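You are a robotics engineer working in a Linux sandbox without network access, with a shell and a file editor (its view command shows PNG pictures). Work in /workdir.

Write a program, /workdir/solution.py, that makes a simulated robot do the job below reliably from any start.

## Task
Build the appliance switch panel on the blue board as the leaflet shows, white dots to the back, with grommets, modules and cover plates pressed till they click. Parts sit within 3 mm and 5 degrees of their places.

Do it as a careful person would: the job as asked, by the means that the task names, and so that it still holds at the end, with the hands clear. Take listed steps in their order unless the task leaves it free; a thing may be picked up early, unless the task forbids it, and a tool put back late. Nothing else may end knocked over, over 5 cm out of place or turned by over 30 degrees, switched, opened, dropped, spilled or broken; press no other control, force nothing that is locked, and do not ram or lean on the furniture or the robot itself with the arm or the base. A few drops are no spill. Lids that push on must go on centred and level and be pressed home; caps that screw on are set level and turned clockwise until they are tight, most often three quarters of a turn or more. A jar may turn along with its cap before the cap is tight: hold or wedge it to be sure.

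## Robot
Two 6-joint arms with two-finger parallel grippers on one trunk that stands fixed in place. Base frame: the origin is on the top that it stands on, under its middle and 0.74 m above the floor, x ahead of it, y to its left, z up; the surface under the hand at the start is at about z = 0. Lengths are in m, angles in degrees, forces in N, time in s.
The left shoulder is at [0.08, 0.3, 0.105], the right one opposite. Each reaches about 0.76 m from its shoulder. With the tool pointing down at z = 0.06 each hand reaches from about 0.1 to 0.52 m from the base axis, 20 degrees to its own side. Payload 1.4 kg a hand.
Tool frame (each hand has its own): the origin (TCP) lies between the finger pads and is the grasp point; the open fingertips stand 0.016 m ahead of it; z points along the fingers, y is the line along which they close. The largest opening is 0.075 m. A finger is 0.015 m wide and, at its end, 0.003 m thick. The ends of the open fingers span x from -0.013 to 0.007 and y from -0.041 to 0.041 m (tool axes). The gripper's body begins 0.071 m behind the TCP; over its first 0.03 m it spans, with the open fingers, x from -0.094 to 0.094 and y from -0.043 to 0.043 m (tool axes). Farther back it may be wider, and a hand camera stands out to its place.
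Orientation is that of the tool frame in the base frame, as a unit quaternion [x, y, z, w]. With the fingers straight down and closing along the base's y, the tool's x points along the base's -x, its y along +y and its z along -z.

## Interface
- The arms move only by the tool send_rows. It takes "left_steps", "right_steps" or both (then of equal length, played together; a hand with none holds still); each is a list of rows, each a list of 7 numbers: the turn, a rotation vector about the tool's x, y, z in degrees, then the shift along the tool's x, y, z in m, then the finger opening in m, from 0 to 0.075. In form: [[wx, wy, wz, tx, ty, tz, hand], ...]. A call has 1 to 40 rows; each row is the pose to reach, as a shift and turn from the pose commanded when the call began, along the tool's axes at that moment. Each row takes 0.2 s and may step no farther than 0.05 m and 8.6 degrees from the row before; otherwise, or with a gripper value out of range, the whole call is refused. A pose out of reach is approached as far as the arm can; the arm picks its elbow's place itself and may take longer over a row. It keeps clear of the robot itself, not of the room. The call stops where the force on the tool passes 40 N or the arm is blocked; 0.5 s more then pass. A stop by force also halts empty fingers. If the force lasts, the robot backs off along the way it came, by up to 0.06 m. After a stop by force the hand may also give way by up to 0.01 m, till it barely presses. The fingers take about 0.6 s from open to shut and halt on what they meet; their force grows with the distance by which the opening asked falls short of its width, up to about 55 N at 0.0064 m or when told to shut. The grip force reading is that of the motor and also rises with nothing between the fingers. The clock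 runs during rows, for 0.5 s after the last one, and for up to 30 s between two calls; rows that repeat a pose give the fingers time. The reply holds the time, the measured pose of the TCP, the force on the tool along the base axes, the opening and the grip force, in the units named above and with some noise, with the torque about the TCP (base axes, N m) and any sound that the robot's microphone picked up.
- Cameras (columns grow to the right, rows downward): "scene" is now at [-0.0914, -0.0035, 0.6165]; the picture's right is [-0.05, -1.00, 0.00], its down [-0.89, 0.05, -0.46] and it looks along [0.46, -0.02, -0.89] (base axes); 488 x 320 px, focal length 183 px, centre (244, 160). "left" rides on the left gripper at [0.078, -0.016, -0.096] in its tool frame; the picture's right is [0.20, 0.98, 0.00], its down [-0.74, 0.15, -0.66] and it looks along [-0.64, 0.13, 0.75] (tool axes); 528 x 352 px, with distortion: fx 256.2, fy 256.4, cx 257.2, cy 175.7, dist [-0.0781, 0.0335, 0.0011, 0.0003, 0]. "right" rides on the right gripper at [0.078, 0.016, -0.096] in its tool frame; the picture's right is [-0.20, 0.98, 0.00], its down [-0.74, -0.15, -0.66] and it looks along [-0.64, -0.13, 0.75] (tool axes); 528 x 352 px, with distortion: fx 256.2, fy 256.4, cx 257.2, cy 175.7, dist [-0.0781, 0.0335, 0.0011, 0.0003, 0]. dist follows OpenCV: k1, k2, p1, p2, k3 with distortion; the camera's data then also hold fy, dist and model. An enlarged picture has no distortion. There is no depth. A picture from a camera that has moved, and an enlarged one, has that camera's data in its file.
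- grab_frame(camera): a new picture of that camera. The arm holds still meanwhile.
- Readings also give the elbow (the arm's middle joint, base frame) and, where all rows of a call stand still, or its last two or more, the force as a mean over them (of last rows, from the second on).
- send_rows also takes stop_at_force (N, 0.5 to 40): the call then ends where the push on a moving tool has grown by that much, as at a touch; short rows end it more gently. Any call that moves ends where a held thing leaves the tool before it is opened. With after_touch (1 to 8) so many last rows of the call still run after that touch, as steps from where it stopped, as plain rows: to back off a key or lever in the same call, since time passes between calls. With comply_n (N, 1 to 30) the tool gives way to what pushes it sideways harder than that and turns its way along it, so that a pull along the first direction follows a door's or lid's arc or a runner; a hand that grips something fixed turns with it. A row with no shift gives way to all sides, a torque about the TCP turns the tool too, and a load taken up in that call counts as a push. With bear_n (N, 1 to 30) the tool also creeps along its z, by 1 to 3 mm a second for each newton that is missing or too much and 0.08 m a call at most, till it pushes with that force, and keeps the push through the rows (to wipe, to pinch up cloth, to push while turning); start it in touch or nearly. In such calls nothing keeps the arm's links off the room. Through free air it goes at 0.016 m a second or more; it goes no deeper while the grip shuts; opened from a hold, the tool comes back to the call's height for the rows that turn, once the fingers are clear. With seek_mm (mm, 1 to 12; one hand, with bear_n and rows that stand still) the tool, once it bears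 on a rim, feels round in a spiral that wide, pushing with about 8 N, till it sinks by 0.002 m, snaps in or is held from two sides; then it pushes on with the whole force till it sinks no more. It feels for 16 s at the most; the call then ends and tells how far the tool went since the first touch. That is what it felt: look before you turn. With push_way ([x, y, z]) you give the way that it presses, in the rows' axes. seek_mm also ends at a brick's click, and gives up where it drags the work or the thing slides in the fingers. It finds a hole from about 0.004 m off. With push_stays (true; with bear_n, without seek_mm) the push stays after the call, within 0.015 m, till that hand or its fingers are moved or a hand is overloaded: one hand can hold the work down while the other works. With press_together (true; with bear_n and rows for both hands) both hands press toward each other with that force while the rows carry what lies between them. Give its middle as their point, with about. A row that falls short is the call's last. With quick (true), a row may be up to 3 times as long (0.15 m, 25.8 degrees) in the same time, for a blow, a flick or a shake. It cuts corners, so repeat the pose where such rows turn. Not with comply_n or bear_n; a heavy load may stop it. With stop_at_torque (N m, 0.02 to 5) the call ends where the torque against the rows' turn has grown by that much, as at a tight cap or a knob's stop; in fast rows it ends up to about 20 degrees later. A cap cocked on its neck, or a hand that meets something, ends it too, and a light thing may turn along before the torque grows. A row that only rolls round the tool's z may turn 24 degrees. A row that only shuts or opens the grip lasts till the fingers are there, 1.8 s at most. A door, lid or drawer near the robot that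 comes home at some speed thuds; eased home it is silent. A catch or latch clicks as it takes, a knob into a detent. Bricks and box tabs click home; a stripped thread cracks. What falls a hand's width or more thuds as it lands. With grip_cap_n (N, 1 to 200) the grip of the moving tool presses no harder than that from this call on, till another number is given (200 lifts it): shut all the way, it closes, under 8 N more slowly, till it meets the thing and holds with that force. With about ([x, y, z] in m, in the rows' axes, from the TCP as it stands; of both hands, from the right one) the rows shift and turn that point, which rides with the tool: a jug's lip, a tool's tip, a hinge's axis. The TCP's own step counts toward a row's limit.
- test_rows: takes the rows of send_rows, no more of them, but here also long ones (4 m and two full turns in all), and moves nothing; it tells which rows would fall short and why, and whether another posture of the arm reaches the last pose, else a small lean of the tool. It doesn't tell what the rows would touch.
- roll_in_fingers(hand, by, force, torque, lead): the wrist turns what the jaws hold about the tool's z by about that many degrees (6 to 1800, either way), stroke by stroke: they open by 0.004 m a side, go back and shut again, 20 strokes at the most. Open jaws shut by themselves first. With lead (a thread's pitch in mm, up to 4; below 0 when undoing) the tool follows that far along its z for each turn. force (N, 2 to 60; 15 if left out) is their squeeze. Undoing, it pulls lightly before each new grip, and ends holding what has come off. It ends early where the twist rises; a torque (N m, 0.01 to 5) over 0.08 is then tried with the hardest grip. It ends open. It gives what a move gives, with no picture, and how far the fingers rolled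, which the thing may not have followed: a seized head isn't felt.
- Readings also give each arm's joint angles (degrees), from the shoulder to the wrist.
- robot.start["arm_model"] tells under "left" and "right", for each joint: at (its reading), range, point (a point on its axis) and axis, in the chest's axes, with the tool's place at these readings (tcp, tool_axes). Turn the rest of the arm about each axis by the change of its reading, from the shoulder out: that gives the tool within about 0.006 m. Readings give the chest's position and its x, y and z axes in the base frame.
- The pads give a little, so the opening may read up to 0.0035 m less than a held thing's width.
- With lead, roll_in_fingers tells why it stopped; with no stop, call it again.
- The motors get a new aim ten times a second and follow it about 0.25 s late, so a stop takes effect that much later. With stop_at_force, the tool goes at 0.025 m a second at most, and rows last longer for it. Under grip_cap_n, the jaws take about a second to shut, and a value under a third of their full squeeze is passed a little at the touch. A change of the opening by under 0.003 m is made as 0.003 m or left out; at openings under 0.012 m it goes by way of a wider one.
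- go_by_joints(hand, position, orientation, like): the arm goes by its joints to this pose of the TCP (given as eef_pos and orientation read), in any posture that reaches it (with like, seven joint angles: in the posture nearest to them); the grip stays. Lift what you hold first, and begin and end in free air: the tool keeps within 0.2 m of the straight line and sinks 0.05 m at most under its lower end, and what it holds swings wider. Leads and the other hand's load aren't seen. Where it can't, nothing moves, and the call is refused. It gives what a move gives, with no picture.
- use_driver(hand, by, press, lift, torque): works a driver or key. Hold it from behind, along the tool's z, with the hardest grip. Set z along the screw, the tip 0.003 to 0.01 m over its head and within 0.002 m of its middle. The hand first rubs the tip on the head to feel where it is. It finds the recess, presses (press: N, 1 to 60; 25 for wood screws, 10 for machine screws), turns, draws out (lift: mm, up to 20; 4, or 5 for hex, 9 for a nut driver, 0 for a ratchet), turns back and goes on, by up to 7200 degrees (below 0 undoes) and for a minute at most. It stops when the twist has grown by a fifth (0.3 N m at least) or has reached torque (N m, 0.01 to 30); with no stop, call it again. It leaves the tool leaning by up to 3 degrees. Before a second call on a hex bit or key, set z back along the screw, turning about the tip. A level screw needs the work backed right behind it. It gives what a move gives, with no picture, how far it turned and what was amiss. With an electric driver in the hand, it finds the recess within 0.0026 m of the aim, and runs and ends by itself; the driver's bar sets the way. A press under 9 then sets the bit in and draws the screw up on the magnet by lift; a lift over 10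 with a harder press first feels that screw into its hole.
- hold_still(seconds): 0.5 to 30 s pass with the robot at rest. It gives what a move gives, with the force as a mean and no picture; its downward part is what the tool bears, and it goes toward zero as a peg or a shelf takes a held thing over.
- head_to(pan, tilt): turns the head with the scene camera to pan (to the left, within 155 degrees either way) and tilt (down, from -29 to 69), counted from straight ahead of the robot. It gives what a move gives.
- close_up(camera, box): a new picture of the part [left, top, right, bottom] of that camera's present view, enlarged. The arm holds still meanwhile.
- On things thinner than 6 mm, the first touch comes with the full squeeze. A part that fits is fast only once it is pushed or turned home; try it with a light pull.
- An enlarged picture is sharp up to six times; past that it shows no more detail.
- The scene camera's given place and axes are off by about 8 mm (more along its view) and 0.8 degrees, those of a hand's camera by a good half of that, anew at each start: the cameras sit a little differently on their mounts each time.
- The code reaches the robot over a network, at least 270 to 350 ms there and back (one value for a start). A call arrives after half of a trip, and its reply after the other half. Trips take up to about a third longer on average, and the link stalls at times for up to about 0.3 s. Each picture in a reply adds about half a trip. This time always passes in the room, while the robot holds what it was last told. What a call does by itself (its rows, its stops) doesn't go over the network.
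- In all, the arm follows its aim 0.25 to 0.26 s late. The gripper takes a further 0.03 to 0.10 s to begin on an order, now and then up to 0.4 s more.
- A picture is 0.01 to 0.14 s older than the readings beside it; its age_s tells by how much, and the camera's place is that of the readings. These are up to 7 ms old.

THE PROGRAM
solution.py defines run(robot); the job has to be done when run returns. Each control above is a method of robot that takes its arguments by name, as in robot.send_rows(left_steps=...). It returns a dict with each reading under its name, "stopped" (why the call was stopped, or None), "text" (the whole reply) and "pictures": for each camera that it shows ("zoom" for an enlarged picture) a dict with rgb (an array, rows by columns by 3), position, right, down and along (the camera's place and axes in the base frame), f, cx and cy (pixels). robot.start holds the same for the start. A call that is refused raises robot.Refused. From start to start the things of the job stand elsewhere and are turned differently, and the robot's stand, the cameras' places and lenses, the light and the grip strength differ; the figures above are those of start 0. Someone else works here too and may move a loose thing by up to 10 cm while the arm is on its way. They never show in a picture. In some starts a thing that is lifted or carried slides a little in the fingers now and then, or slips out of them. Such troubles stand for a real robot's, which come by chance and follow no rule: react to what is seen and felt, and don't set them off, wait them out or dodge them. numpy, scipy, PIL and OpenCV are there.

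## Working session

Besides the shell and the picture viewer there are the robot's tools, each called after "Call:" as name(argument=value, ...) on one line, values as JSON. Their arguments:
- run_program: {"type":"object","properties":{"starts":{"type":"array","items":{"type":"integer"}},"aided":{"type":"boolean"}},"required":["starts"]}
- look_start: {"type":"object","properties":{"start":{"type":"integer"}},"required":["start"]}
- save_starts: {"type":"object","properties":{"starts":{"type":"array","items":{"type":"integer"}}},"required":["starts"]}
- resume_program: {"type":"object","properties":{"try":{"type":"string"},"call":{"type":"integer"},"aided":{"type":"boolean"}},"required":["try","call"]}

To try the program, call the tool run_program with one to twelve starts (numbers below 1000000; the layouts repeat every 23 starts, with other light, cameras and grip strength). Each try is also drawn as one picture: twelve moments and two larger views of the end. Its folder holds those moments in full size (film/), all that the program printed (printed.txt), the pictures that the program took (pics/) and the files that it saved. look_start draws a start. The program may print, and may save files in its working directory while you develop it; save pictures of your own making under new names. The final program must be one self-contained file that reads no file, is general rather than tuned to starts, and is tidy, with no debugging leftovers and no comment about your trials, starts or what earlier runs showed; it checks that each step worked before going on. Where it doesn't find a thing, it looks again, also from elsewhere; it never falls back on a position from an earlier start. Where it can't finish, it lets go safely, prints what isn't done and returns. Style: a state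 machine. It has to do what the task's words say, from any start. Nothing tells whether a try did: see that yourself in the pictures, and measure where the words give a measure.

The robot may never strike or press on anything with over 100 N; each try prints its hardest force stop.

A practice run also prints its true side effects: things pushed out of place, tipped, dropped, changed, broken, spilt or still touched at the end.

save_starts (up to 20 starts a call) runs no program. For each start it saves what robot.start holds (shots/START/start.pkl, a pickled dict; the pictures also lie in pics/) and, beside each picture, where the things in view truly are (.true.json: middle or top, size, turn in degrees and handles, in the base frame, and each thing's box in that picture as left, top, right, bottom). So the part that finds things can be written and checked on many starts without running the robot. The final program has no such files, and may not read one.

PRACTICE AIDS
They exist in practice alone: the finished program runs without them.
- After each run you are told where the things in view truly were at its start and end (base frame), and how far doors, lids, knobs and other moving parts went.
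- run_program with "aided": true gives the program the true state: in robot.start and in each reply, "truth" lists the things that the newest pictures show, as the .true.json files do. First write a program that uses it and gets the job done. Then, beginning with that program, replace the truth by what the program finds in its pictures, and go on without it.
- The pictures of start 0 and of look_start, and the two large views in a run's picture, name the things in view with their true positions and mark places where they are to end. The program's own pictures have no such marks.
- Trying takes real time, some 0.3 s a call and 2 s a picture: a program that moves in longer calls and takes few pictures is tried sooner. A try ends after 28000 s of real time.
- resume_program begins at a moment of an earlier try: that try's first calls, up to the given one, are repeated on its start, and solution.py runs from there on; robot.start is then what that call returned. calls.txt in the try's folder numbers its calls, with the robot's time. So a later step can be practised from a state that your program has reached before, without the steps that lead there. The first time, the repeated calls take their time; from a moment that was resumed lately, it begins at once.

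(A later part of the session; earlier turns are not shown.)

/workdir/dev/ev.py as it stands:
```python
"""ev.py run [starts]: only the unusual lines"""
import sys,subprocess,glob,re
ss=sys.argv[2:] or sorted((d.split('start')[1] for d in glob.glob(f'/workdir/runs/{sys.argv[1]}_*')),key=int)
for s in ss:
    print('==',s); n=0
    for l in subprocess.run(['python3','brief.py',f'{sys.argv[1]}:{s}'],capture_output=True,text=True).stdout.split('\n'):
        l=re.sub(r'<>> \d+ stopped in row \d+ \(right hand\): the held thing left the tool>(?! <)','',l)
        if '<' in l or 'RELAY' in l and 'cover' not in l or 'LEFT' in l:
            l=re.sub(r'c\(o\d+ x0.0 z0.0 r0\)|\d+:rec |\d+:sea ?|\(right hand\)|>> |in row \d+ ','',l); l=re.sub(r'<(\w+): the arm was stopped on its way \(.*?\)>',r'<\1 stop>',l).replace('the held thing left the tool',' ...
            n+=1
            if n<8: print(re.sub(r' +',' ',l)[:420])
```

Call:
run_program(starts=[222,223,224,225,226,227,228,229,230,231,232,243])

```text
start 222: the program ran to its end; ended at 2002 s after 1671 calls; force stops 0; side effects: none; picture: runs/050_start222/film.png
truly, at the start (base frame, m): blue mounting board middle [0.316, -0.14, 0.033], turned -86.0 degrees; grid yoke middle [0.213, 0.119, 0.004], turned -101.0 degrees; grid yoke middle [0.307, 0.091, 0.004], turned -84.0 degrees; brown fuse carrier middle [0.141, -0.267, 0.011], turned -128.0 degrees; black fuse carrier middle [0.136, -0.193, 0.011], turned -101.0 degrees; brass cover plate middle [0.41, 0.062, 0.008], turned -93.0 degrees; cable grommet middle [0.481, -0.211, 0.008], turned -87.0 degrees; brass cover plate middle [0.49, 0.075, 0.008], turned -90.0 degrees; red switch module middle [0.404, -0.333, 0.019], turned -86.0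 degrees; green switch module middle [0.32, -0.279, 0.019], turned -87.0 degrees; blue switch module middle [0.412, -0.453, 0.019], turned -86.0 degrees; yellow switch module middle [0.32, -0.39, 0.019], turned -95.0 degrees; grey blank module middle [0.383, -0.285, 0.018], turned -90.0 degrees; white fuse module middle [0.324, -0.34, 0.018], turned -82.0 degrees; white fuse module middle [0.421, -0.406, 0.018], turned -79.0 degrees; white fuse module middle [0.328, -0.456, 0.018], turned -103.0 degrees
truly, at the end (base frame, m): blue mounting board middle [0.316, -0.141, 0.033], turned -85.0 degrees; brown fuse carrier middle [0.274, -0.13, 0.078], turned -86.0 degrees; black fuse carrier middle [0.276, -0.158, 0.078], turned -86.0 degrees; red fuse carrier middle [0.279, -0.186, 0.078], turned -85.0 degrees; brass cover plate middle [0.355, -0.137, 0.064], turned -85.0 degrees; brass cover plate middle [0.276, -0.144, 0.064], turned -86.0 degrees; red switch module middle [0.352, -0.095, 0.063], turned -85.0 degrees; green switch module middle [0.354, -0.123, 0.063], turned -85.0 degrees; blue switch module middle [0.357, -0.151, 0.063], turned -85.0 degrees; yellow switch module middle [0.359, -0.179, 0.063], turned -85.0 degrees; grey blank module middle [0.272, -0.102, 0.062], turned -85.0 degrees; white fuse module middle [0.275, -0.13, 0.062], turned -85.0 degrees; white fuse module middle [0.279, -0.186, 0.062], turned -85.0 degrees; white fuse module middle [0.277, -0.158, 0.062], turned -85.0 degrees; walnut parquet block middle [0.23, 0.3, 0.009], turned -90.0 degrees; black sample frame middle [0.326, 0.54, 0.018], turned -90.0 degrees
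fitted 17 calls 1671

start 223: the program ran to its end; ended at 1498 s after 1093 calls; force stops 0; side effects: none; picture: runs/050_start223/film.png
truly, at the start (base frame, m): blue mounting board middle [0.331, -0.134, 0.033], turned -99.0 degrees; grid yoke middle [0.109, 0.035, 0.004], turned -70.0 degrees; grid yoke middle [0.26, 0.112, 0.004], turned -101.0 degrees; black fuse carrier middle [0.143, -0.228, 0.011], turned -90.0 degrees; red fuse carrier middle [0.171, -0.308, 0.011], turned -106.0 degrees; cable grommet middle [0.144, -0.448, 0.008], turned -122.0 degrees; brass cover plate middle [0.399, 0.107, 0.008], turned -91.0 degrees; cable grommet middle [0.509, -0.2, 0.008], turned -91.0 degrees; brass cover plate middle [0.484, 0.123, 0.008], turned -93.0 degrees; red switch module middle [0.466, -0.354, 0.019], turned -99.0 degrees; green switch module middle [0.3, -0.294, 0.019], turned -89.0 degrees; blue switch module middle [0.394, -0.497, 0.019], turned -84.0 degrees; yellow switch module middle [0.377, -0.344, 0.019], turned -73.0 degrees; grey blank module middle [0.389, -0.288, 0.018], turned -92.0 degrees; white fuse module middle [0.31, -0.366, 0.018], turned -99.0 degrees; white fuse module middle [0.438, -0.415, 0.018], turned -113.0 degrees
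truly, at the end (base frame, m): blue mounting board middle [0.331, -0.134, 0.033], turned -99.0 degrees; brown fuse carrier middle [0.293, -0.113, 0.078], turned -99.0 degrees; black fuse carrier middle [0.289, -0.141, 0.078], turned -99.0 degrees; red fuse carrier middle [0.284, -0.169, 0.078], turned -99.0 degrees; brass cover plate middle [0.37, -0.14, 0.064], turned -99.0 degrees; brass cover plate middle [0.291, -0.127, 0.064], turned -99.0 degrees; red switch module middle [0.377, -0.099, 0.063], turned -99.0 degrees; green switch module middle [0.373, -0.126, 0.063], turned -99.0 degrees; blue switch module middle [0.368, -0.154, 0.063], turned -99.0 degrees; yellow switch module middle [0.363, -0.182, 0.063], turned -99.0 degrees; grey blank module middle [0.298, -0.086, 0.062], turned -99.0 degrees; white fuse module middle [0.294, -0.113, 0.062], turned -99.0 degrees; white fuse module middle [0.284, -0.169, 0.062], turned -99.0 degrees; white fuse module middle [0.289, -0.141, 0.062], turned -100.0 degrees; walnut parquet block middle [0.23, 0.3, 0.009], turned -90.0 degrees; black sample frame middle [0.326, 0.54, 0.018], turned -90.0 degrees
fitted 17 calls 1093

start 224: the program ran to its end; ended at 1530 s after 1005 calls; force stops 1, the hardest at 40 N; side effects: none; picture: runs/050_start224/film.png
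truly, at the start (base frame, m): blue mounting board middle [0.346, -0.088, 0.033], turned -86.0 degrees; grid yoke middle [0.171, 0.109, 0.004], turned -106.0 degrees; grid yoke middle [0.277, 0.162, 0.004], turned -101.0 degrees; brown fuse carrier middle [0.286, -0.374, 0.011], turned -109.0 degrees; black fuse carrier middle [0.208, -0.24, 0.011], turned -67.0 degrees; red fuse carrier middle [0.119, -0.201, 0.011], turned -80.0 degrees; brass cover plate middle [0.392, 0.16, 0.008], turned -91.0 degrees; cable grommet middle [0.453, -0.241, 0.008], turned -99.0 degrees; brass cover plate middle [0.487, 0.134, 0.008], turned -91.0 degrees; red switch module middle [0.404, -0.298, 0.019], turned -68.0 degrees; green switch module middle [0.296, -0.242, 0.019], turned -80.0 degrees; yellow switch module middle [0.179, -0.299, 0.019], turned -119.0 degrees; grey blank module middle [0.372, -0.237, 0.018], turned -109.0 degrees; white fuse module middle [0.308, -0.302, 0.018], turned -83.0 degrees; white fuse module middle [0.43, -0.375, 0.018], turned -98.0 degrees; white fuse module middle [0.364, -0.404, 0.018], turned -109.0 degrees
truly, at the end (base frame, m): blue mounting board middle [0.345, -0.088, 0.033], turned -86.0 degrees; brown fuse carrier middle [0.304, -0.077, 0.078], turned -86.0 degrees; black fuse carrier middle [0.306, -0.105, 0.078], turned -85.0 degrees; red fuse carrier middle [0.308, -0.133, 0.078], turned -86.0 degrees; brass cover plate middle [0.385, -0.086, 0.064], turned -87.0 degrees; brass cover plate middle [0.305, -0.091, 0.064], turned -86.0 degrees; red switch module middle [0.382, -0.044, 0.063], turned -86.0 degrees; green switch module middle [0.384, -0.072, 0.063], turned -86.0 degrees; blue switch module middle [0.386,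 -0.1, 0.063], turned -86.0 degrees; yellow switch module middle [0.388, -0.128, 0.063], turned -86.0 degrees; grey blank module middle [0.303, -0.049, 0.062], turned -86.0 degrees; white fuse module middle [0.304, -0.077, 0.062], turned -86.0 degrees; white fuse module middle [0.308, -0.133, 0.062], turned -86.0 degrees; white fuse module middle [0.306, -0.105, 0.062], turned -87.0 degrees; walnut parquet block middle [0.23, 0.35, 0.009], turned -90.0 degrees; walnut parquet block middle [0.3, 0.35, 0.009], turned -90.0 degrees
fitted 17 calls 1005

start 225: the program ran to its end; ended at 1408 s after 951 calls; force stops 0; side effects: none; picture: runs/050_start225/film.png
truly, at the start (base frame, m): blue mounting board middle [0.312, -0.099, 0.033], turned -86.0 degrees; grid yoke middle [0.126, 0.062, 0.004], turned -87.0 degrees; grid yoke middle [0.231, 0.151, 0.004], turned -86.0 degrees; brown fuse carrier middle [0.345, -0.239, 0.011], turned -90.0 degrees; black fuse carrier middle [0.149, -0.198, 0.011], turned -108.0 degrees; red fuse carrier middle [0.163, -0.272, 0.011], turned -91.0 degrees; brass cover plate middle [0.397, 0.143, 0.008], turned -86.0 degrees; cable grommet middle [0.462, -0.155, 0.008], turned -84.0 degrees; brass cover plate middle [0.49, 0.112, 0.008], turned -95.0 degrees; red switch module middle [0.391, -0.296, 0.019], turned -102.0 degrees; green switch module middle [0.294, -0.242, 0.019], turned -90.0 degrees; blue switch module middle [0.317, -0.455, 0.019], turned -82.0 degrees; yellow switch module middle [0.291, -0.34, 0.019], turned -80.0 degrees; grey blank module middle [0.405, -0.246, 0.018], turned -89.0 degrees; white fuse module middle [0.291, -0.289, 0.018], turned -97.0 degrees; white fuse module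 middle [0.491, -0.292, 0.018], turned -80.0 degrees
truly, at the end (base frame, m): blue mounting board middle [0.312, -0.099, 0.033], turned -86.0 degrees; brown fuse carrier middle [0.271, -0.088, 0.078], turned -85.0 degrees; black fuse carrier middle [0.273, -0.116, 0.078], turned -86.0 degrees; red fuse carrier middle [0.276, -0.143, 0.078], turned -85.0 degrees; brass cover plate middle [0.352, -0.096, 0.064], turned -85.0 degrees; brass cover plate middle [0.272, -0.102, 0.064], turned -86.0 degrees; red switch module middle [0.349, -0.054, 0.063], turned -85.0 degrees; green switch module middle [0.351, -0.082, 0.063], turned -85.0 degrees; blue switch module middle [0.353, -0.109, 0.063], turned -86.0 degrees; yellow switch module middle [0.355, -0.137, 0.063], turned -85.0 degrees; grey blank module middle [0.269, -0.06, 0.062], turned -85.0 degrees; white fuse module middle [0.271, -0.088, 0.062], turned -86.0 degrees; white fuse module middle [0.275, -0.143, 0.062], turned -85.0 degrees; white fuse module middle [0.273, -0.116, 0.062], turned -85.0 degrees; walnut parquet block middle [0.23, 0.35, 0.009], turned -90.0 degrees; walnut parquet block middle [0.3, 0.35, 0.009], turned -90.0 degrees
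fitted 17 calls 951

start 226: the program ran to its end; ended at 1114 s after 791 calls; force stops 0; side effects: none; picture: runs/050_start226/film.png
truly, at the start (base frame, m): blue mounting board middle [0.319, -0.219, 0.033], turned -91.0 degrees; grid yoke middle [0.124, -0.097, 0.004], turned -53.0 degrees; grid yoke middle [0.299, -0.011, 0.004], turned -82.0 degrees; brown fuse carrier middle [0.345, -0.555, 0.011], turned -53.0 degrees; black fuse carrier middle [0.251, -0.358, 0.011], turned -103.0 degrees; cable grommet middle [0.277, -0.572, 0.008], turned -120.0 degrees; brass cover plate middle [0.406, 0.013, 0.008], turned -83.0 degrees; cable grommet middle [0.487, -0.398, 0.008], turned -92.0 degrees; brass cover plate middle [0.496, -0.018, 0.008], turned -86.0 degrees; red switch module middle [0.419, -0.438, 0.019], turned -60.0 degrees; green switch module middle [0.311, -0.356, 0.019], turned -92.0 degrees; blue switch module middle [0.443, -0.498, 0.019], turned -94.0 degrees; yellow switch module middle [0.323, -0.505, 0.019], turned -104.0 degrees; grey blank module middle [0.489, -0.27, 0.018], turned -127.0 degrees; white fuse module middle [0.289, -0.447, 0.018], turned -109.0 degrees; white fuse module middle [0.383, -0.497, 0.018], turned -90.0 degrees
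truly, at the end (base frame, m): blue mounting board middle [0.319, -0.219, 0.033], turned -91.0 degrees; brown fuse carrier middle [0.279, -0.205, 0.078], turned -91.0 degrees; black fuse carrier middle [0.279, -0.232, 0.078], turned -91.0 degrees; red fuse carrier middle [0.279, -0.26, 0.078], turned -92.0 degrees; brass cover plate middle [0.359, -0.22, 0.064], turned -91.0 degrees; brass cover plate middle [0.279, -0.218, 0.064], turned -90.0 degrees; red switch module middle [0.36, -0.178, 0.063], turned -91.0 degrees; green switch module middle [0.36, -0.206, 0.063], turned -90.0 degrees; blue switch module middle [0.359, -0.234, 0.063], turned -91.0 degrees; yellow switch module middle [0.358, -0.262, 0.063], turned -91.0 degrees; grey blank module middle [0.28, -0.176, 0.062], turned -91.0 degrees; white fuse module middle [0.28, -0.204, 0.062], turned -91.0 degrees; white fuse module middle [0.279, -0.232, 0.062], turned -92.0 degrees; white fuse module middle [0.278, -0.26, 0.062], turned -92.0 degrees; black sample frame middle [0.326, 0.44, 0.018], turned -90.0 degrees; walnut parquet block middle [0.23, 0.2, 0.009], turned -90.0 degrees
fitted 17 calls 791

start 227: the program ran to its end; ended at 1483 s after 860 calls; force stops 0; side effects: none; picture: runs/050_start227/film.png
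truly, at the start (base frame, m): blue mounting board middle [0.349, -0.134, 0.033], turned -86.0 degrees; grid yoke middle [0.135, 0.055, 0.004], turned -89.0 degrees; grid yoke middle [0.291, 0.117, 0.004], turned -72.0 degrees; brown fuse carrier middle [0.185, -0.291, 0.011], turned -124.0 degrees; black fuse carrier middle [0.198, -0.198, 0.011], turned -112.0 degrees; brass cover plate middle [0.398, 0.076, 0.008], turned -101.0 degrees; cable grommet middle [0.453, -0.275, 0.008], turned -90.0 degrees; brass cover plate middle [0.549, 0.063, 0.008], turned -80.0 degrees; red switch module middle [0.487, -0.339, 0.019], turned -90.0 degrees; green switch module middle [0.308, -0.29, 0.019], turned -102.0 degrees; blue switch module middle [0.464, -0.402, 0.019], turned -119.0 degrees; yellow switch module middle [0.369, -0.349, 0.019], turned -85.0 degrees; grey blank module middle [0.387, -0.3, 0.018], turned -100.0 degrees; white fuse module middle [0.303, -0.381, 0.018], turned -83.0 degrees; white fuse module middle [0.376, -0.41, 0.018], turned -82.0 degrees; white fuse module middle [0.349, -0.46, 0.018], turned -95.0 degrees
truly, at the end (base frame, m): blue mounting board middle [0.349, -0.134, 0.033], turned -86.0 degrees; brown fuse carrier middle [0.308, -0.124, 0.078], turned -85.0 degrees; black fuse carrier middle [0.311, -0.152, 0.078], turned -85.0 degrees; red fuse carrier middle [0.312, -0.18, 0.078], turned -85.0 degrees; brass cover plate middle [0.389, -0.131, 0.064], turned -86.0 degrees; brass cover plate middle [0.309, -0.137, 0.064], turned -86.0 degrees; red switch module middle [0.386, -0.09, 0.063], turned -85.0 degrees; green switch module middle [0.388, -0.118, 0.063], turned -85.0 degrees; blue switch module middle [0.39, -0.145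, 0.063], turned -85.0 degrees; yellow switch module middle [0.392, -0.173, 0.063], turned -85.0 degrees; grey blank module middle [0.306, -0.096, 0.062], turned -85.0 degrees; white fuse module middle [0.308, -0.124, 0.062], turned -85.0 degrees; white fuse module middle [0.312, -0.179, 0.062], turned -86.0 degrees; white fuse module middle [0.31, -0.151, 0.062], turned -85.0 degrees; walnut parquet block middle [0.23, 0.3, 0.009], turned -90.0 degrees; black sample frame middle [0.326, 0.54, 0.018], turned -90.0 degrees
fitted 17 calls 860

start 228: the program ran to its end; ended at 1303 s after 875 calls; force stops 0; side effects: none; picture: runs/050_start228/film.png
truly, at the start (base frame, m): blue mounting board middle [0.367, -0.235, 0.033], turned -89.0 degrees; grid yoke middle [0.134, -0.03, 0.004], turned -112.0 degrees; grid yoke middle [0.309, -0.011, 0.004], turned -102.0 degrees; black fuse carrier middle [0.167, -0.261, 0.011], turned -65.0 degrees; red fuse carrier middle [0.228, -0.37, 0.011], turned -108.0 degrees; cable grommet middle [0.113, -0.484, 0.008], turned -83.0 degrees; brass cover plate middle [0.398, -0.006, 0.008], turned -94.0 degrees; cable grommet middle [0.469, -0.372, 0.008], turned -105.0 degrees; brass cover plate middle [0.483, 0.01, 0.008], turned -87.0 degrees; red switch module middle [0.416, -0.449, 0.019], turned -91.0 degrees; green switch module middle [0.32, -0.38, 0.019], turned -101.0 degrees; blue switch module middle [0.493, -0.441, 0.019], turned -121.0 degrees; yellow switch module middle [0.32, -0.503, 0.019], turned -95.0 degrees; grey blank module middle [0.402, -0.403, 0.018], turned -90.0 degrees; white fuse module middle [0.296, -0.442, 0.018], turned -97.0 degrees; white fuse module middle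 [0.39, -0.509, 0.018], turned -69.0 degrees
truly, at the end (base frame, m): blue mounting board middle [0.367, -0.235, 0.033], turned -89.0 degrees; grid yoke middle [0.407, -0.235, 0.06], turned -89.0 degrees; grid yoke middle [0.327, -0.236, 0.06], turned -89.0 degrees; brown fuse carrier middle [0.326, -0.222, 0.078], turned -89.0 degrees; black fuse carrier middle [0.327, -0.25, 0.078], turned -89.0 degrees; red fuse carrier middle [0.327, -0.278, 0.078], turned -89.0 degrees; brass cover plate middle [0.407, -0.235, 0.064], turned -89.0 degrees; brass cover plate middle [0.327, -0.236, 0.064], turned -89.0 degrees; red switch module middle [0.407, -0.193, 0.063], turned -89.0 degrees; green switch module middle [0.407, -0.221, 0.063], turned -89.0 degrees; blue switch module middle [0.407, -0.249, 0.063], turned -89.0 degrees; yellow switch module middle [0.408, -0.277, 0.063], turned -89.0 degrees; grey blank module middle [0.327, -0.194, 0.062], turned -89.0 degrees; white fuse module middle [0.327, -0.222, 0.062], turned -89.0 degrees; white fuse module middle [0.328, -0.278, 0.062], turned -90.0 degrees; white fuse module middle [0.327, -0.25, 0.062], turned -90.0 degrees
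fitted 17 calls 875

start 229: the program ran to its end; ended at 1539 s after 1057 calls; force stops 0; side effects: none; picture: runs/050_start229/film.png
truly, at the start (base frame, m): blue mounting board middle [0.35, -0.118, 0.033], turned -90.0 degrees; grid yoke middle [0.127, 0.028, 0.004], turned -118.0 degrees; grid yoke middle [0.239, 0.083, 0.004], turned -98.0 degrees; brown fuse carrier middle [0.155, -0.302, 0.011], turned -70.0 degrees; black fuse carrier middle [0.188, -0.222, 0.011], turned -112.0 degrees; red fuse carrier middle [0.232, -0.277, 0.011], turned -129.0 degrees; brass cover plate middle [0.4, 0.075, 0.008], turned -90.0 degrees; cable grommet middle [0.511, -0.213, 0.008], turned -94.0 degrees; brass cover plate middle [0.478, 0.081, 0.008], turned -90.0 degrees; red switch module middle [0.442, -0.349, 0.019], turned -104.0 degrees; green switch module middle [0.306, -0.277, 0.019], turned -93.0 degrees; blue switch module middle [0.421, -0.47, 0.019], turned -103.0 degrees; yellow switch module middle [0.323, -0.386, 0.019], turned -90.0 degrees; grey blank module middle [0.375, -0.265, 0.018], turned -91.0 degrees; white fuse module middle [0.354, -0.336, 0.018], turned -98.0 degrees; white fuse module middle [0.442, -0.415, 0.018], turned -86.0 degrees
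truly, at the end (base frame, m): blue mounting board middle [0.35, -0.118, 0.033], turned -90.0 degrees; brown fuse carrier middle [0.309, -0.105, 0.078], turned -90.0 degrees; black fuse carrier middle [0.31, -0.133, 0.078], turned -90.0 degrees; red fuse carrier middle [0.31, -0.16, 0.078], turned -89.0 degrees; brass cover plate middle [0.39, -0.118, 0.064], turned -90.0 degrees; brass cover plate middle [0.31, -0.119, 0.064], turned -90.0 degrees; red switch module middle [0.39, -0.076, 0.063], turned -90.0 degrees; green switch module middle [0.39, -0.104, 0.063], turned -89.0 degrees; blue switch module middle [0.39, -0.132, 0.063], turned -89.0 degrees; yellow switch module middle [0.39, -0.16, 0.063], turned -89.0 degrees; grey blank module middle [0.31, -0.077, 0.062], turned -90.0 degrees; white fuse module middle [0.31, -0.133, 0.062], turned -90.0 degrees; white fuse module middle [0.31, -0.161, 0.062], turned -90.0 degrees; white fuse module middle [0.31, -0.105, 0.062], turned -89.0 degrees; walnut parquet block middle [0.23, 0.3, 0.009], turned -90.0 degrees; black sample frame middle [0.326, 0.54, 0.018], turned -90.0 degrees
fitted 17 calls 1057

start 230: the program ran to its end; ended at 1700 s after 1404 calls; force stops 2, the hardest at 42 N; side effects: none; picture: runs/050_start230/film.png
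truly, at the start (base frame, m): blue mounting board middle [0.323, -0.138, 0.033], turned -93.0 degrees; grid yoke middle [0.131, 0.005, 0.004], turned -109.0 degrees; grid yoke middle [0.287, 0.116, 0.004], turned -114.0 degrees; brown fuse carrier middle [0.158, -0.27, 0.011], turned -90.0 degrees; black fuse carrier middle [0.151, -0.201, 0.011], turned -94.0 degrees; red fuse carrier middle [0.227, -0.284, 0.011], turned -89.0 degrees; brass cover plate middle [0.406, 0.078, 0.008], turned -84.0 degrees; cable grommet middle [0.5, -0.19, 0.008], turned -88.0 degrees; brass cover plate middle [0.496, 0.121, 0.008], turned -90.0 degrees; red switch module middle [0.401, -0.344, 0.019], turned -95.0 degrees; green switch module middle [0.293, -0.283, 0.019], turned -110.0 degrees; blue switch module middle [0.475, -0.418, 0.019], turned -118.0 degrees; yellow switch module middle [0.286, -0.397, 0.019], turned -88.0 degrees; grey blank module middle [0.405, -0.278, 0.018], turned -84.0 degrees; white fuse module middle [0.336, -0.347, 0.018], turned -92.0 degrees; white fuse module middle [0.373, -0.428, 0.018], turned -101.0 degrees
truly, at the end (base frame, m): blue mounting board middle [0.319, -0.136, 0.033], turned -93.0 degrees; brown fuse carrier middle [0.279, -0.12, 0.078], turned -93.0 degrees; black fuse carrier middle [0.279, -0.148, 0.078], turned -94.0 degrees; red fuse carrier middle [0.276, -0.176, 0.078], turned -93.0 degrees; brass cover plate middle [0.359, -0.138, 0.064], turned -93.0 degrees; brass cover plate middle [0.279, -0.134, 0.064], turned -94.0 degrees; red switch module middle [0.361, -0.096, 0.063], turned -93.0 degrees; green switch module middle [0.36, -0.124, 0.063], turned -93.0 degrees; blue switch module middle [0.358, -0.152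, 0.063], turned -93.0 degrees; yellow switch module middle [0.356, -0.18, 0.063], turned -93.0 degrees; grey blank module middle [0.282, -0.092, 0.062], turned -93.0 degrees; white fuse module middle [0.28, -0.12, 0.062], turned -93.0 degrees; white fuse module middle [0.277, -0.176, 0.062], turned -93.0 degrees; white fuse module middle [0.278, -0.148, 0.062], turned -93.0 degrees; walnut parquet block middle [0.23, 0.3, 0.009], turned -90.0 degrees; black sample frame middle [0.326, 0.54, 0.018], turned -90.0 degrees
fitted 17 calls 1404

start 231: the program ran to its end; ended at 1513 s after 1078 calls; force stops 0; side effects: none; picture: runs/050_start231/film.png
truly, at the start (base frame, m): blue mounting board middle [0.371, -0.151, 0.033], turned -90.0 degrees; grid yoke middle [0.163, 0.058, 0.004], turned -78.0 degrees; grid yoke middle [0.284, 0.059, 0.004], turned -100.0 degrees; black fuse carrier middle [0.144, -0.175, 0.011], turned -111.0 degrees; red fuse carrier middle [0.145, -0.282, 0.011], turned -113.0 degrees; brass cover plate middle [0.406, 0.07, 0.008], turned -85.0 degrees; cable grommet middle [0.432, -0.286, 0.008], turned -83.0 degrees; brass cover plate middle [0.512, 0.117, 0.008], turned -88.0 degrees; red switch module middle [0.388, -0.343, 0.019], turned -91.0 degrees; green switch module middle [0.223, -0.221, 0.019], turned -89.0 degrees; blue switch module middle [0.455, -0.333, 0.019], turned -101.0 degrees; yellow switch module middle [0.3, -0.385, 0.019], turned -94.0 degrees; grey blank module middle [0.369, -0.293, 0.018], turned -94.0 degrees; white fuse module middle [0.304, -0.294, 0.018], turned -100.0 degrees; white fuse module middle [0.379, -0.398, 0.018], turned -81.0 degrees; white fuse module middle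 [0.358, -0.484, 0.018], turned -65.0 degrees
truly, at the end (base frame, m): blue mounting board middle [0.37, -0.151, 0.033], turned -90.0 degrees; brown fuse carrier middle [0.33, -0.137, 0.078], turned -89.0 degrees; black fuse carrier middle [0.33, -0.166, 0.078], turned -90.0 degrees; red fuse carrier middle [0.331, -0.193, 0.078], turned -90.0 degrees; brass cover plate middle [0.41, -0.151, 0.064], turned -90.0 degrees; brass cover plate middle [0.33, -0.151, 0.064], turned -90.0 degrees; red switch module middle [0.411, -0.109, 0.063], turned -90.0 degrees; green switch module middle [0.411, -0.137, 0.063], turned -91.0 degrees; blue switch module middle [0.41, -0.165, 0.063], turned -90.0 degrees; yellow switch module middle [0.41, -0.193, 0.063], turned -90.0 degrees; grey blank module middle [0.331, -0.109, 0.062], turned -90.0 degrees; white fuse module middle [0.331, -0.137, 0.062], turned -90.0 degrees; white fuse module middle [0.33, -0.165, 0.062], turned -90.0 degrees; white fuse module middle [0.33, -0.193, 0.062], turned -90.0 degrees; walnut parquet block middle [0.23, 0.3, 0.009], turned -90.0 degrees; black sample frame middle [0.326, 0.54, 0.018], turned -90.0 degrees
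fitted 17 calls 1078

start 232: the program ran to its end; ended at 1309 s after 919 calls; force stops 0; side effects: none; picture: runs/050_start232/film.png
truly, at the start (base frame, m): blue mounting board middle [0.323, -0.12, 0.033], turned -88.0 degrees; grid yoke middle [0.192, 0.08, 0.004], turned -91.0 degrees; grid yoke middle [0.28, 0.12, 0.004], turned -105.0 degrees; black fuse carrier middle [0.155, -0.261, 0.011], turned -54.0 degrees; red fuse carrier middle [0.179, -0.326, 0.011], turned -53.0 degrees; brass cover plate middle [0.399, 0.081, 0.008], turned -88.0 degrees; cable grommet middle [0.457, -0.274, 0.008], turned -94.0 degrees; brass cover plate middle [0.494, 0.122, 0.008], turned -97.0 degrees; red switch module middle [0.458, -0.333, 0.019], turned -83.0 degrees; green switch module middle [0.315, -0.267, 0.019], turned -113.0 degrees; blue switch module middle [0.408, -0.451, 0.019], turned -127.0 degrees; yellow switch module middle [0.312, -0.399, 0.019], turned -83.0 degrees; grey blank module middle [0.397, -0.268, 0.018], turned -90.0 degrees; white fuse module middle [0.305, -0.348, 0.018], turned -101.0 degrees; white fuse module middle [0.39, -0.345, 0.018], turned -82.0 degrees; white fuse module middle [0.323, -0.477, 0.018], turned -89.0 degrees
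truly, at the end (base frame, m): blue mounting board middle [0.323, -0.12, 0.033], turned -88.0 degrees; brown fuse carrier middle [0.282, -0.108, 0.078], turned -89.0 degrees; black fuse carrier middle [0.283, -0.136, 0.078], turned -90.0 degrees; red fuse carrier middle [0.284, -0.164, 0.078], turned -88.0 degrees; brass cover plate middle [0.363, -0.119, 0.064], turned -88.0 degrees; brass cover plate middle [0.283, -0.121, 0.064], turned -88.0 degrees; red switch module middle [0.362, -0.077, 0.063], turned -88.0 degrees; green switch module middle [0.363, -0.105, 0.063], turned -89.0 degrees; blue switch module middle [0.364, -0.133, 0.063], turned -89.0 degrees; yellow switch module middle [0.364, -0.161, 0.063], turned -89.0 degrees; grey blank module middle [0.282, -0.079, 0.062], turned -88.0 degrees; white fuse module middle [0.283, -0.107, 0.062], turned -89.0 degrees; white fuse module middle [0.284, -0.163, 0.062], turned -88.0 degrees; white fuse module middle [0.284, -0.135, 0.062], turned -88.0 degrees; walnut parquet block middle [0.23, 0.3, 0.009], turned -90.0 degrees; walnut parquet block middle [0.3, 0.3, 0.009], turned -90.0 degrees
fitted 17 calls 919

start 243: the program ran to its end; ended at 1255 s after 888 calls; force stops 0; side effects: none; picture: runs/050_start243/film.png
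truly, at the start (base frame, m): blue mounting board middle [0.317, -0.135, 0.033], turned -90.0 degrees; grid yoke middle [0.209, 0.1, 0.004], turned -98.0 degrees; grid yoke middle [0.31, 0.103, 0.004], turned -89.0 degrees; black fuse carrier middle [0.107, -0.158, 0.011], turned -100.0 degrees; red fuse carrier middle [0.225, -0.374, 0.011], turned -86.0 degrees; brass cover plate middle [0.388, 0.074, 0.008], turned -94.0 degrees; cable grommet middle [0.463, -0.283, 0.008], turned -107.0 degrees; brass cover plate middle [0.563, 0.065, 0.008], turned -103.0 degrees; red switch module middle [0.444, -0.36, 0.019], turned -86.0 degrees; green switch module middle [0.288, -0.276, 0.019], turned -88.0 degrees; blue switch module middle [0.293, -0.495, 0.019], turned -89.0 degrees; yellow switch module middle [0.309, -0.401, 0.019], turned -88.0 degrees; grey blank module middle [0.38, -0.278, 0.018], turned -96.0 degrees; white fuse module middle [0.368, -0.333, 0.018], turned -85.0 degrees; white fuse module middle [0.371, -0.411, 0.018], turned -117.0 degrees; white fuse module middle [0.306, -0.333, 0.018], turned -69.0 degrees
truly, at the end (base frame, m): blue mounting board middle [0.317, -0.135, 0.033], turned -90.0 degrees; brown fuse carrier middle [0.277, -0.121, 0.078], turned -90.0 degrees; black fuse carrier middle [0.277, -0.149, 0.078], turned -90.0 degrees; red fuse carrier middle [0.277, -0.177, 0.078], turned -89.0 degrees; brass cover plate middle [0.357, -0.136, 0.064], turned -90.0 degrees; brass cover plate middle [0.277, -0.135, 0.064], turned -90.0 degrees; red switch module middle [0.357, -0.094, 0.063], turned -89.0 degrees; green switch module middle [0.357, -0.122, 0.063], turned -90.0 degrees; blue switch module middle [0.357, -0.15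, 0.063], turned -89.0 degrees; yellow switch module middle [0.357, -0.178, 0.063], turned -90.0 degrees; grey blank module middle [0.277, -0.093, 0.062], turned -90.0 degrees; white fuse module middle [0.277, -0.149, 0.062], turned -91.0 degrees; white fuse module middle [0.277, -0.177, 0.062], turned -90.0 degrees; white fuse module middle [0.277, -0.121, 0.062], turned -90.0 degrees; walnut parquet block middle [0.23, 0.3, 0.009], turned -90.0 degrees; black sample frame middle [0.326, 0.54, 0.018], turned -90.0 degrees
fitted 17 calls 888
```

```bash
cd /workdir/dev; export OMP_NUM_THREADS=1; ls; python3 ev.py 050 222 224 230 | cut -c1-200 | head -150
```

```text
D4.pkl
__pycache__
anch.py
away.py
ba.py
ba2.py
ba3.py
brief.py
build.py
cal1.py
cal5.py
cal5_011_start1.pkl
cal5_011_start13.pkl
cal5_011_start4.pkl
cal6.py
chk.py
clean_1.py
cm.py
core.py
core_old.py
cov.py
cov2.py
cover.py
cover2.py
db.py
db2.py
db3.py
dbg.py
dd.py
drop.py
drop2.py
e1.py
e2.py
e3.py
e4.py
e5.py
e6.py
ed.py
ev.py
fakechk.py
fing.py
fr1.py
h1.py
h2.py
h3.py
h4.py
hre.py
js.py
kin0.py
lab.pkl
lab.py
lab2.py
lay.py
leaf.py
leaf2.py
lg.py
mod0.py
mot0.py
mot1.py
mv.py
nf.py
opt.py
ov.py
pr.py
pw.py
r1.py
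reach.py
rec.py
rel.py
res.py
res_data.py
rp.py
selfD.pkl
selfan.py
selfan2.py
selfmap.py
selfmap2.py
selfmap3.py
sh.py
show.py
skew.py
stiff.py
sup.py
t1.py
t10.py
t11.py
t12.py
t13.py
t14.py
t15.py
t16.py
t17.py
t18.py
t19.py
t2.py
t3.py
t4.py
t5.py
t6.py
t7.py
t8.py
t9.py
trace.py
truth.py
van.py
van2.py
vis0.py
wt.pkl
x1.py
x10.py
x11.py
x2.py
x3.py
x4.py
x5.py
x6.py
x7.py
x8.py
x9.py
yk.py
yk2.py
yk3.py
yk4.py
== 222
84 black grommet at [ 192. -438. -0.] <APPROACH: the black grommet is not where it was> 
536 black grommet at [ 123. -387. -0.] side -45 lean 29 RELAY c(o26 x0.1 z0.1 r1) 553:set 
1194 brown carrier at [ 138. -263. -0.] side -90 lean 29 RELAY c(o18 x-0.2 z0.8 r0) 1216:set 
1453 red carrier at [ 141. -310. -0.] side -165 lean 44 RELAY 1471:set 
1603 brass cover at [450. 1. 0.] side 180 c(o59 x-0.6 z-0.7 r0) 1626:ali... 1633:ins (0.6 -0.2 10.6) <INSERT: the brass cover has jammed> 1646:ali... 1651:ins (-0.7 -0.3 0.7) SNAP F24 1668:fin
== 224
 0:pre <missing ['steel yoke']>
185 steel yoke at [271. 157. 0.] lean 11 c(o49 x-0.2 z0.1 r0) <197 stopped : LEFT-TOOL> <CARRY: stopped : LEFT-TOOL> <RECOVER: the steel yoke has slipped out> 220:hun <L228 1.99 t0 @265,157,3> <L236 2
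364 green switch at [ 281. -249. -0.] <373 stopped : the force on the tool passed its limit at 40 N (the readings are from after the stop)> c(o35 x1.1 z0.5 r1) 381:ali... 389:ins (-0.2 0.5 0.8) SNAP F
849 brass cover at [331. 98. 0.] lean 11 c(o59 x-0.4 z-0.4 r0) <862 stopped : LEFT-TOOL> <CARRY: stopped : LEFT-TOOL> <RECOVER: the brass cover has slipped out> 864:hun <L871 2.03 t1 @337,101,7> <L879
== 230
360 black grommet at [ 118. -366. 0.] side -45 lean 37 RELAY c(o25 x-0.4 z-0.4 r0) 376:set 
668 yellow switch at [ 281. -396. 0.] <GRASP: the fingers have missed the yellow switch> 
806 white fuse at [ 322. -492. 0.] lean 10 c(o35 x-0.3 z-0.6 r0) 824:ali... 831:ins (0.1 -0.1 2.1) <849 stopped : the force on the tool passed its limit at 41 N (the readings are from after the stop)>
1114 brown carrier at [ 153. -269. -0.] lean 19 RELAY c(o28 x-0.2 z-1.1 r0) 1130:set 
1338 brass cover at [300. 91. 0.] lean 6 c(o59 x0.4 z-0.2 r0) 1361:ali... 1368:ins (0.8 0.6 11.1) <INSERT: the brass cover has jammed> 1380:ali... 1386:ins (-0.4 0.4 0.8) SNAP F16 1401:fin
```

```bash
cd /workdir/dev; export OMP_NUM_THREADS=1; python3 ev.py 050 222 224 230 | cut -c1-900; cat lg.py | head -30
```

```text
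== 222
84 black grommet at [ 192. -438. -0.] <APPROACH: the black grommet is not where it was> 
536 black grommet at [ 123. -387. -0.] side -45 lean 29 RELAY c(o26 x0.1 z0.1 r1) 553:set 
1194 brown carrier at [ 138. -263. -0.] side -90 lean 29 RELAY c(o18 x-0.2 z0.8 r0) 1216:set 
1453 red carrier at [ 141. -310. -0.] side -165 lean 44 RELAY 1471:set 
1603 brass cover at [450. 1. 0.] side 180 c(o59 x-0.6 z-0.7 r0) 1626:ali... 1633:ins (0.6 -0.2 10.6) <INSERT: the brass cover has jammed> 1646:ali... 1651:ins (-0.7 -0.3 0.7) SNAP F24 1668:fin
== 224
 0:pre <missing ['steel yoke']>
185 steel yoke at [271. 157. 0.] lean 11 c(o49 x-0.2 z0.1 r0) <197 stopped : LEFT-TOOL> <CARRY: stopped : LEFT-TOOL> <RECOVER: the steel yoke has slipped out> 220:hun <L228 1.99 t0 @265,157,3> <L236 2.20 t2 @265,158,2> 
364 green switch at [ 281. -249. -0.] <373 stopped : the force on the tool passed its limit at 40 N (the readings are from after the stop)> c(o35 x1.1 z0.5 r1) 381:ali... 389:ins (-0.2 0.5 0.8) SNAP F18
849 brass cover at [331. 98. 0.] lean 11 c(o59 x-0.4 z-0.4 r0) <862 stopped : LEFT-TOOL> <CARRY: stopped : LEFT-TOOL> <RECOVER: the brass cover has slipped out> 864:hun <L871 2.03 t1 @337,101,7> <L879 2.28 t1 @337,100,7> 
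== 230
360 black grommet at [ 118. -366. 0.] side -45 lean 37 RELAY c(o25 x-0.4 z-0.4 r0) 376:set 
668 yellow switch at [ 281. -396. 0.] <GRASP: the fingers have missed the yellow switch> 
806 white fuse at [ 322. -492. 0.] lean 10 c(o35 x-0.3 z-0.6 r0) 824:ali... 831:ins (0.1 -0.1 2.1) <849 stopped : the force on the tool passed its limit at 41 N (the readings are from after the stop)> <PRESS: the white fuse does not click> 858:ali..... 874:ins (-0.3 -0.2 1.7) <890 stopped : the force on the tool passed its limit at 42 N (the readings are from after the stop)> <PRESS: the white fuse does not click> 90
1114 brown carrier at [ 153. -269. -0.] lean 19 RELAY c(o28 x-0.2 z-1.1 r0) 1130:set 
1338 brass cover at [300. 91. 0.] lean 6 c(o59 x0.4 z-0.2 r0) 1361:ali... 1368:ins (0.8 0.6 11.1) <INSERT: the brass cover has jammed> 1380:ali... 1386:ins (-0.4 0.4 0.8) SNAP F16 1401:fin
from dbg import *
st,L=load(rundir(sys.argv[1]).split('/')[-1]); a,b=map(int,sys.argv[2].split(':'))
for i in range(a,b):
    n,k,r,tag=L[i]
    if 'right_eef_pos' not in r: continue
    s=k.get('right_steps'); o={x:y for x,y in k.items() if 'steps' not in x and x!='push_way'}
    print(i,tag,n,len(s) if s else '',(np.array(s[-1])*([1]*3+[1e3]*4)).round(1) if s else '',o or '','t%.1f'%r['clock'],np.array(r['right_eef_pos'])*1e3,'F',np.array(r['right_contact_force']),'o%.1f'%(r['right_opening']*1e3),'g',r['right_grip_force'],r['stopped'] or '')
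if len(sys.argv)>3: print(L[int(sys.argv[3])][2]['text'],L[int(sys.argv[3])][2].keys())
```

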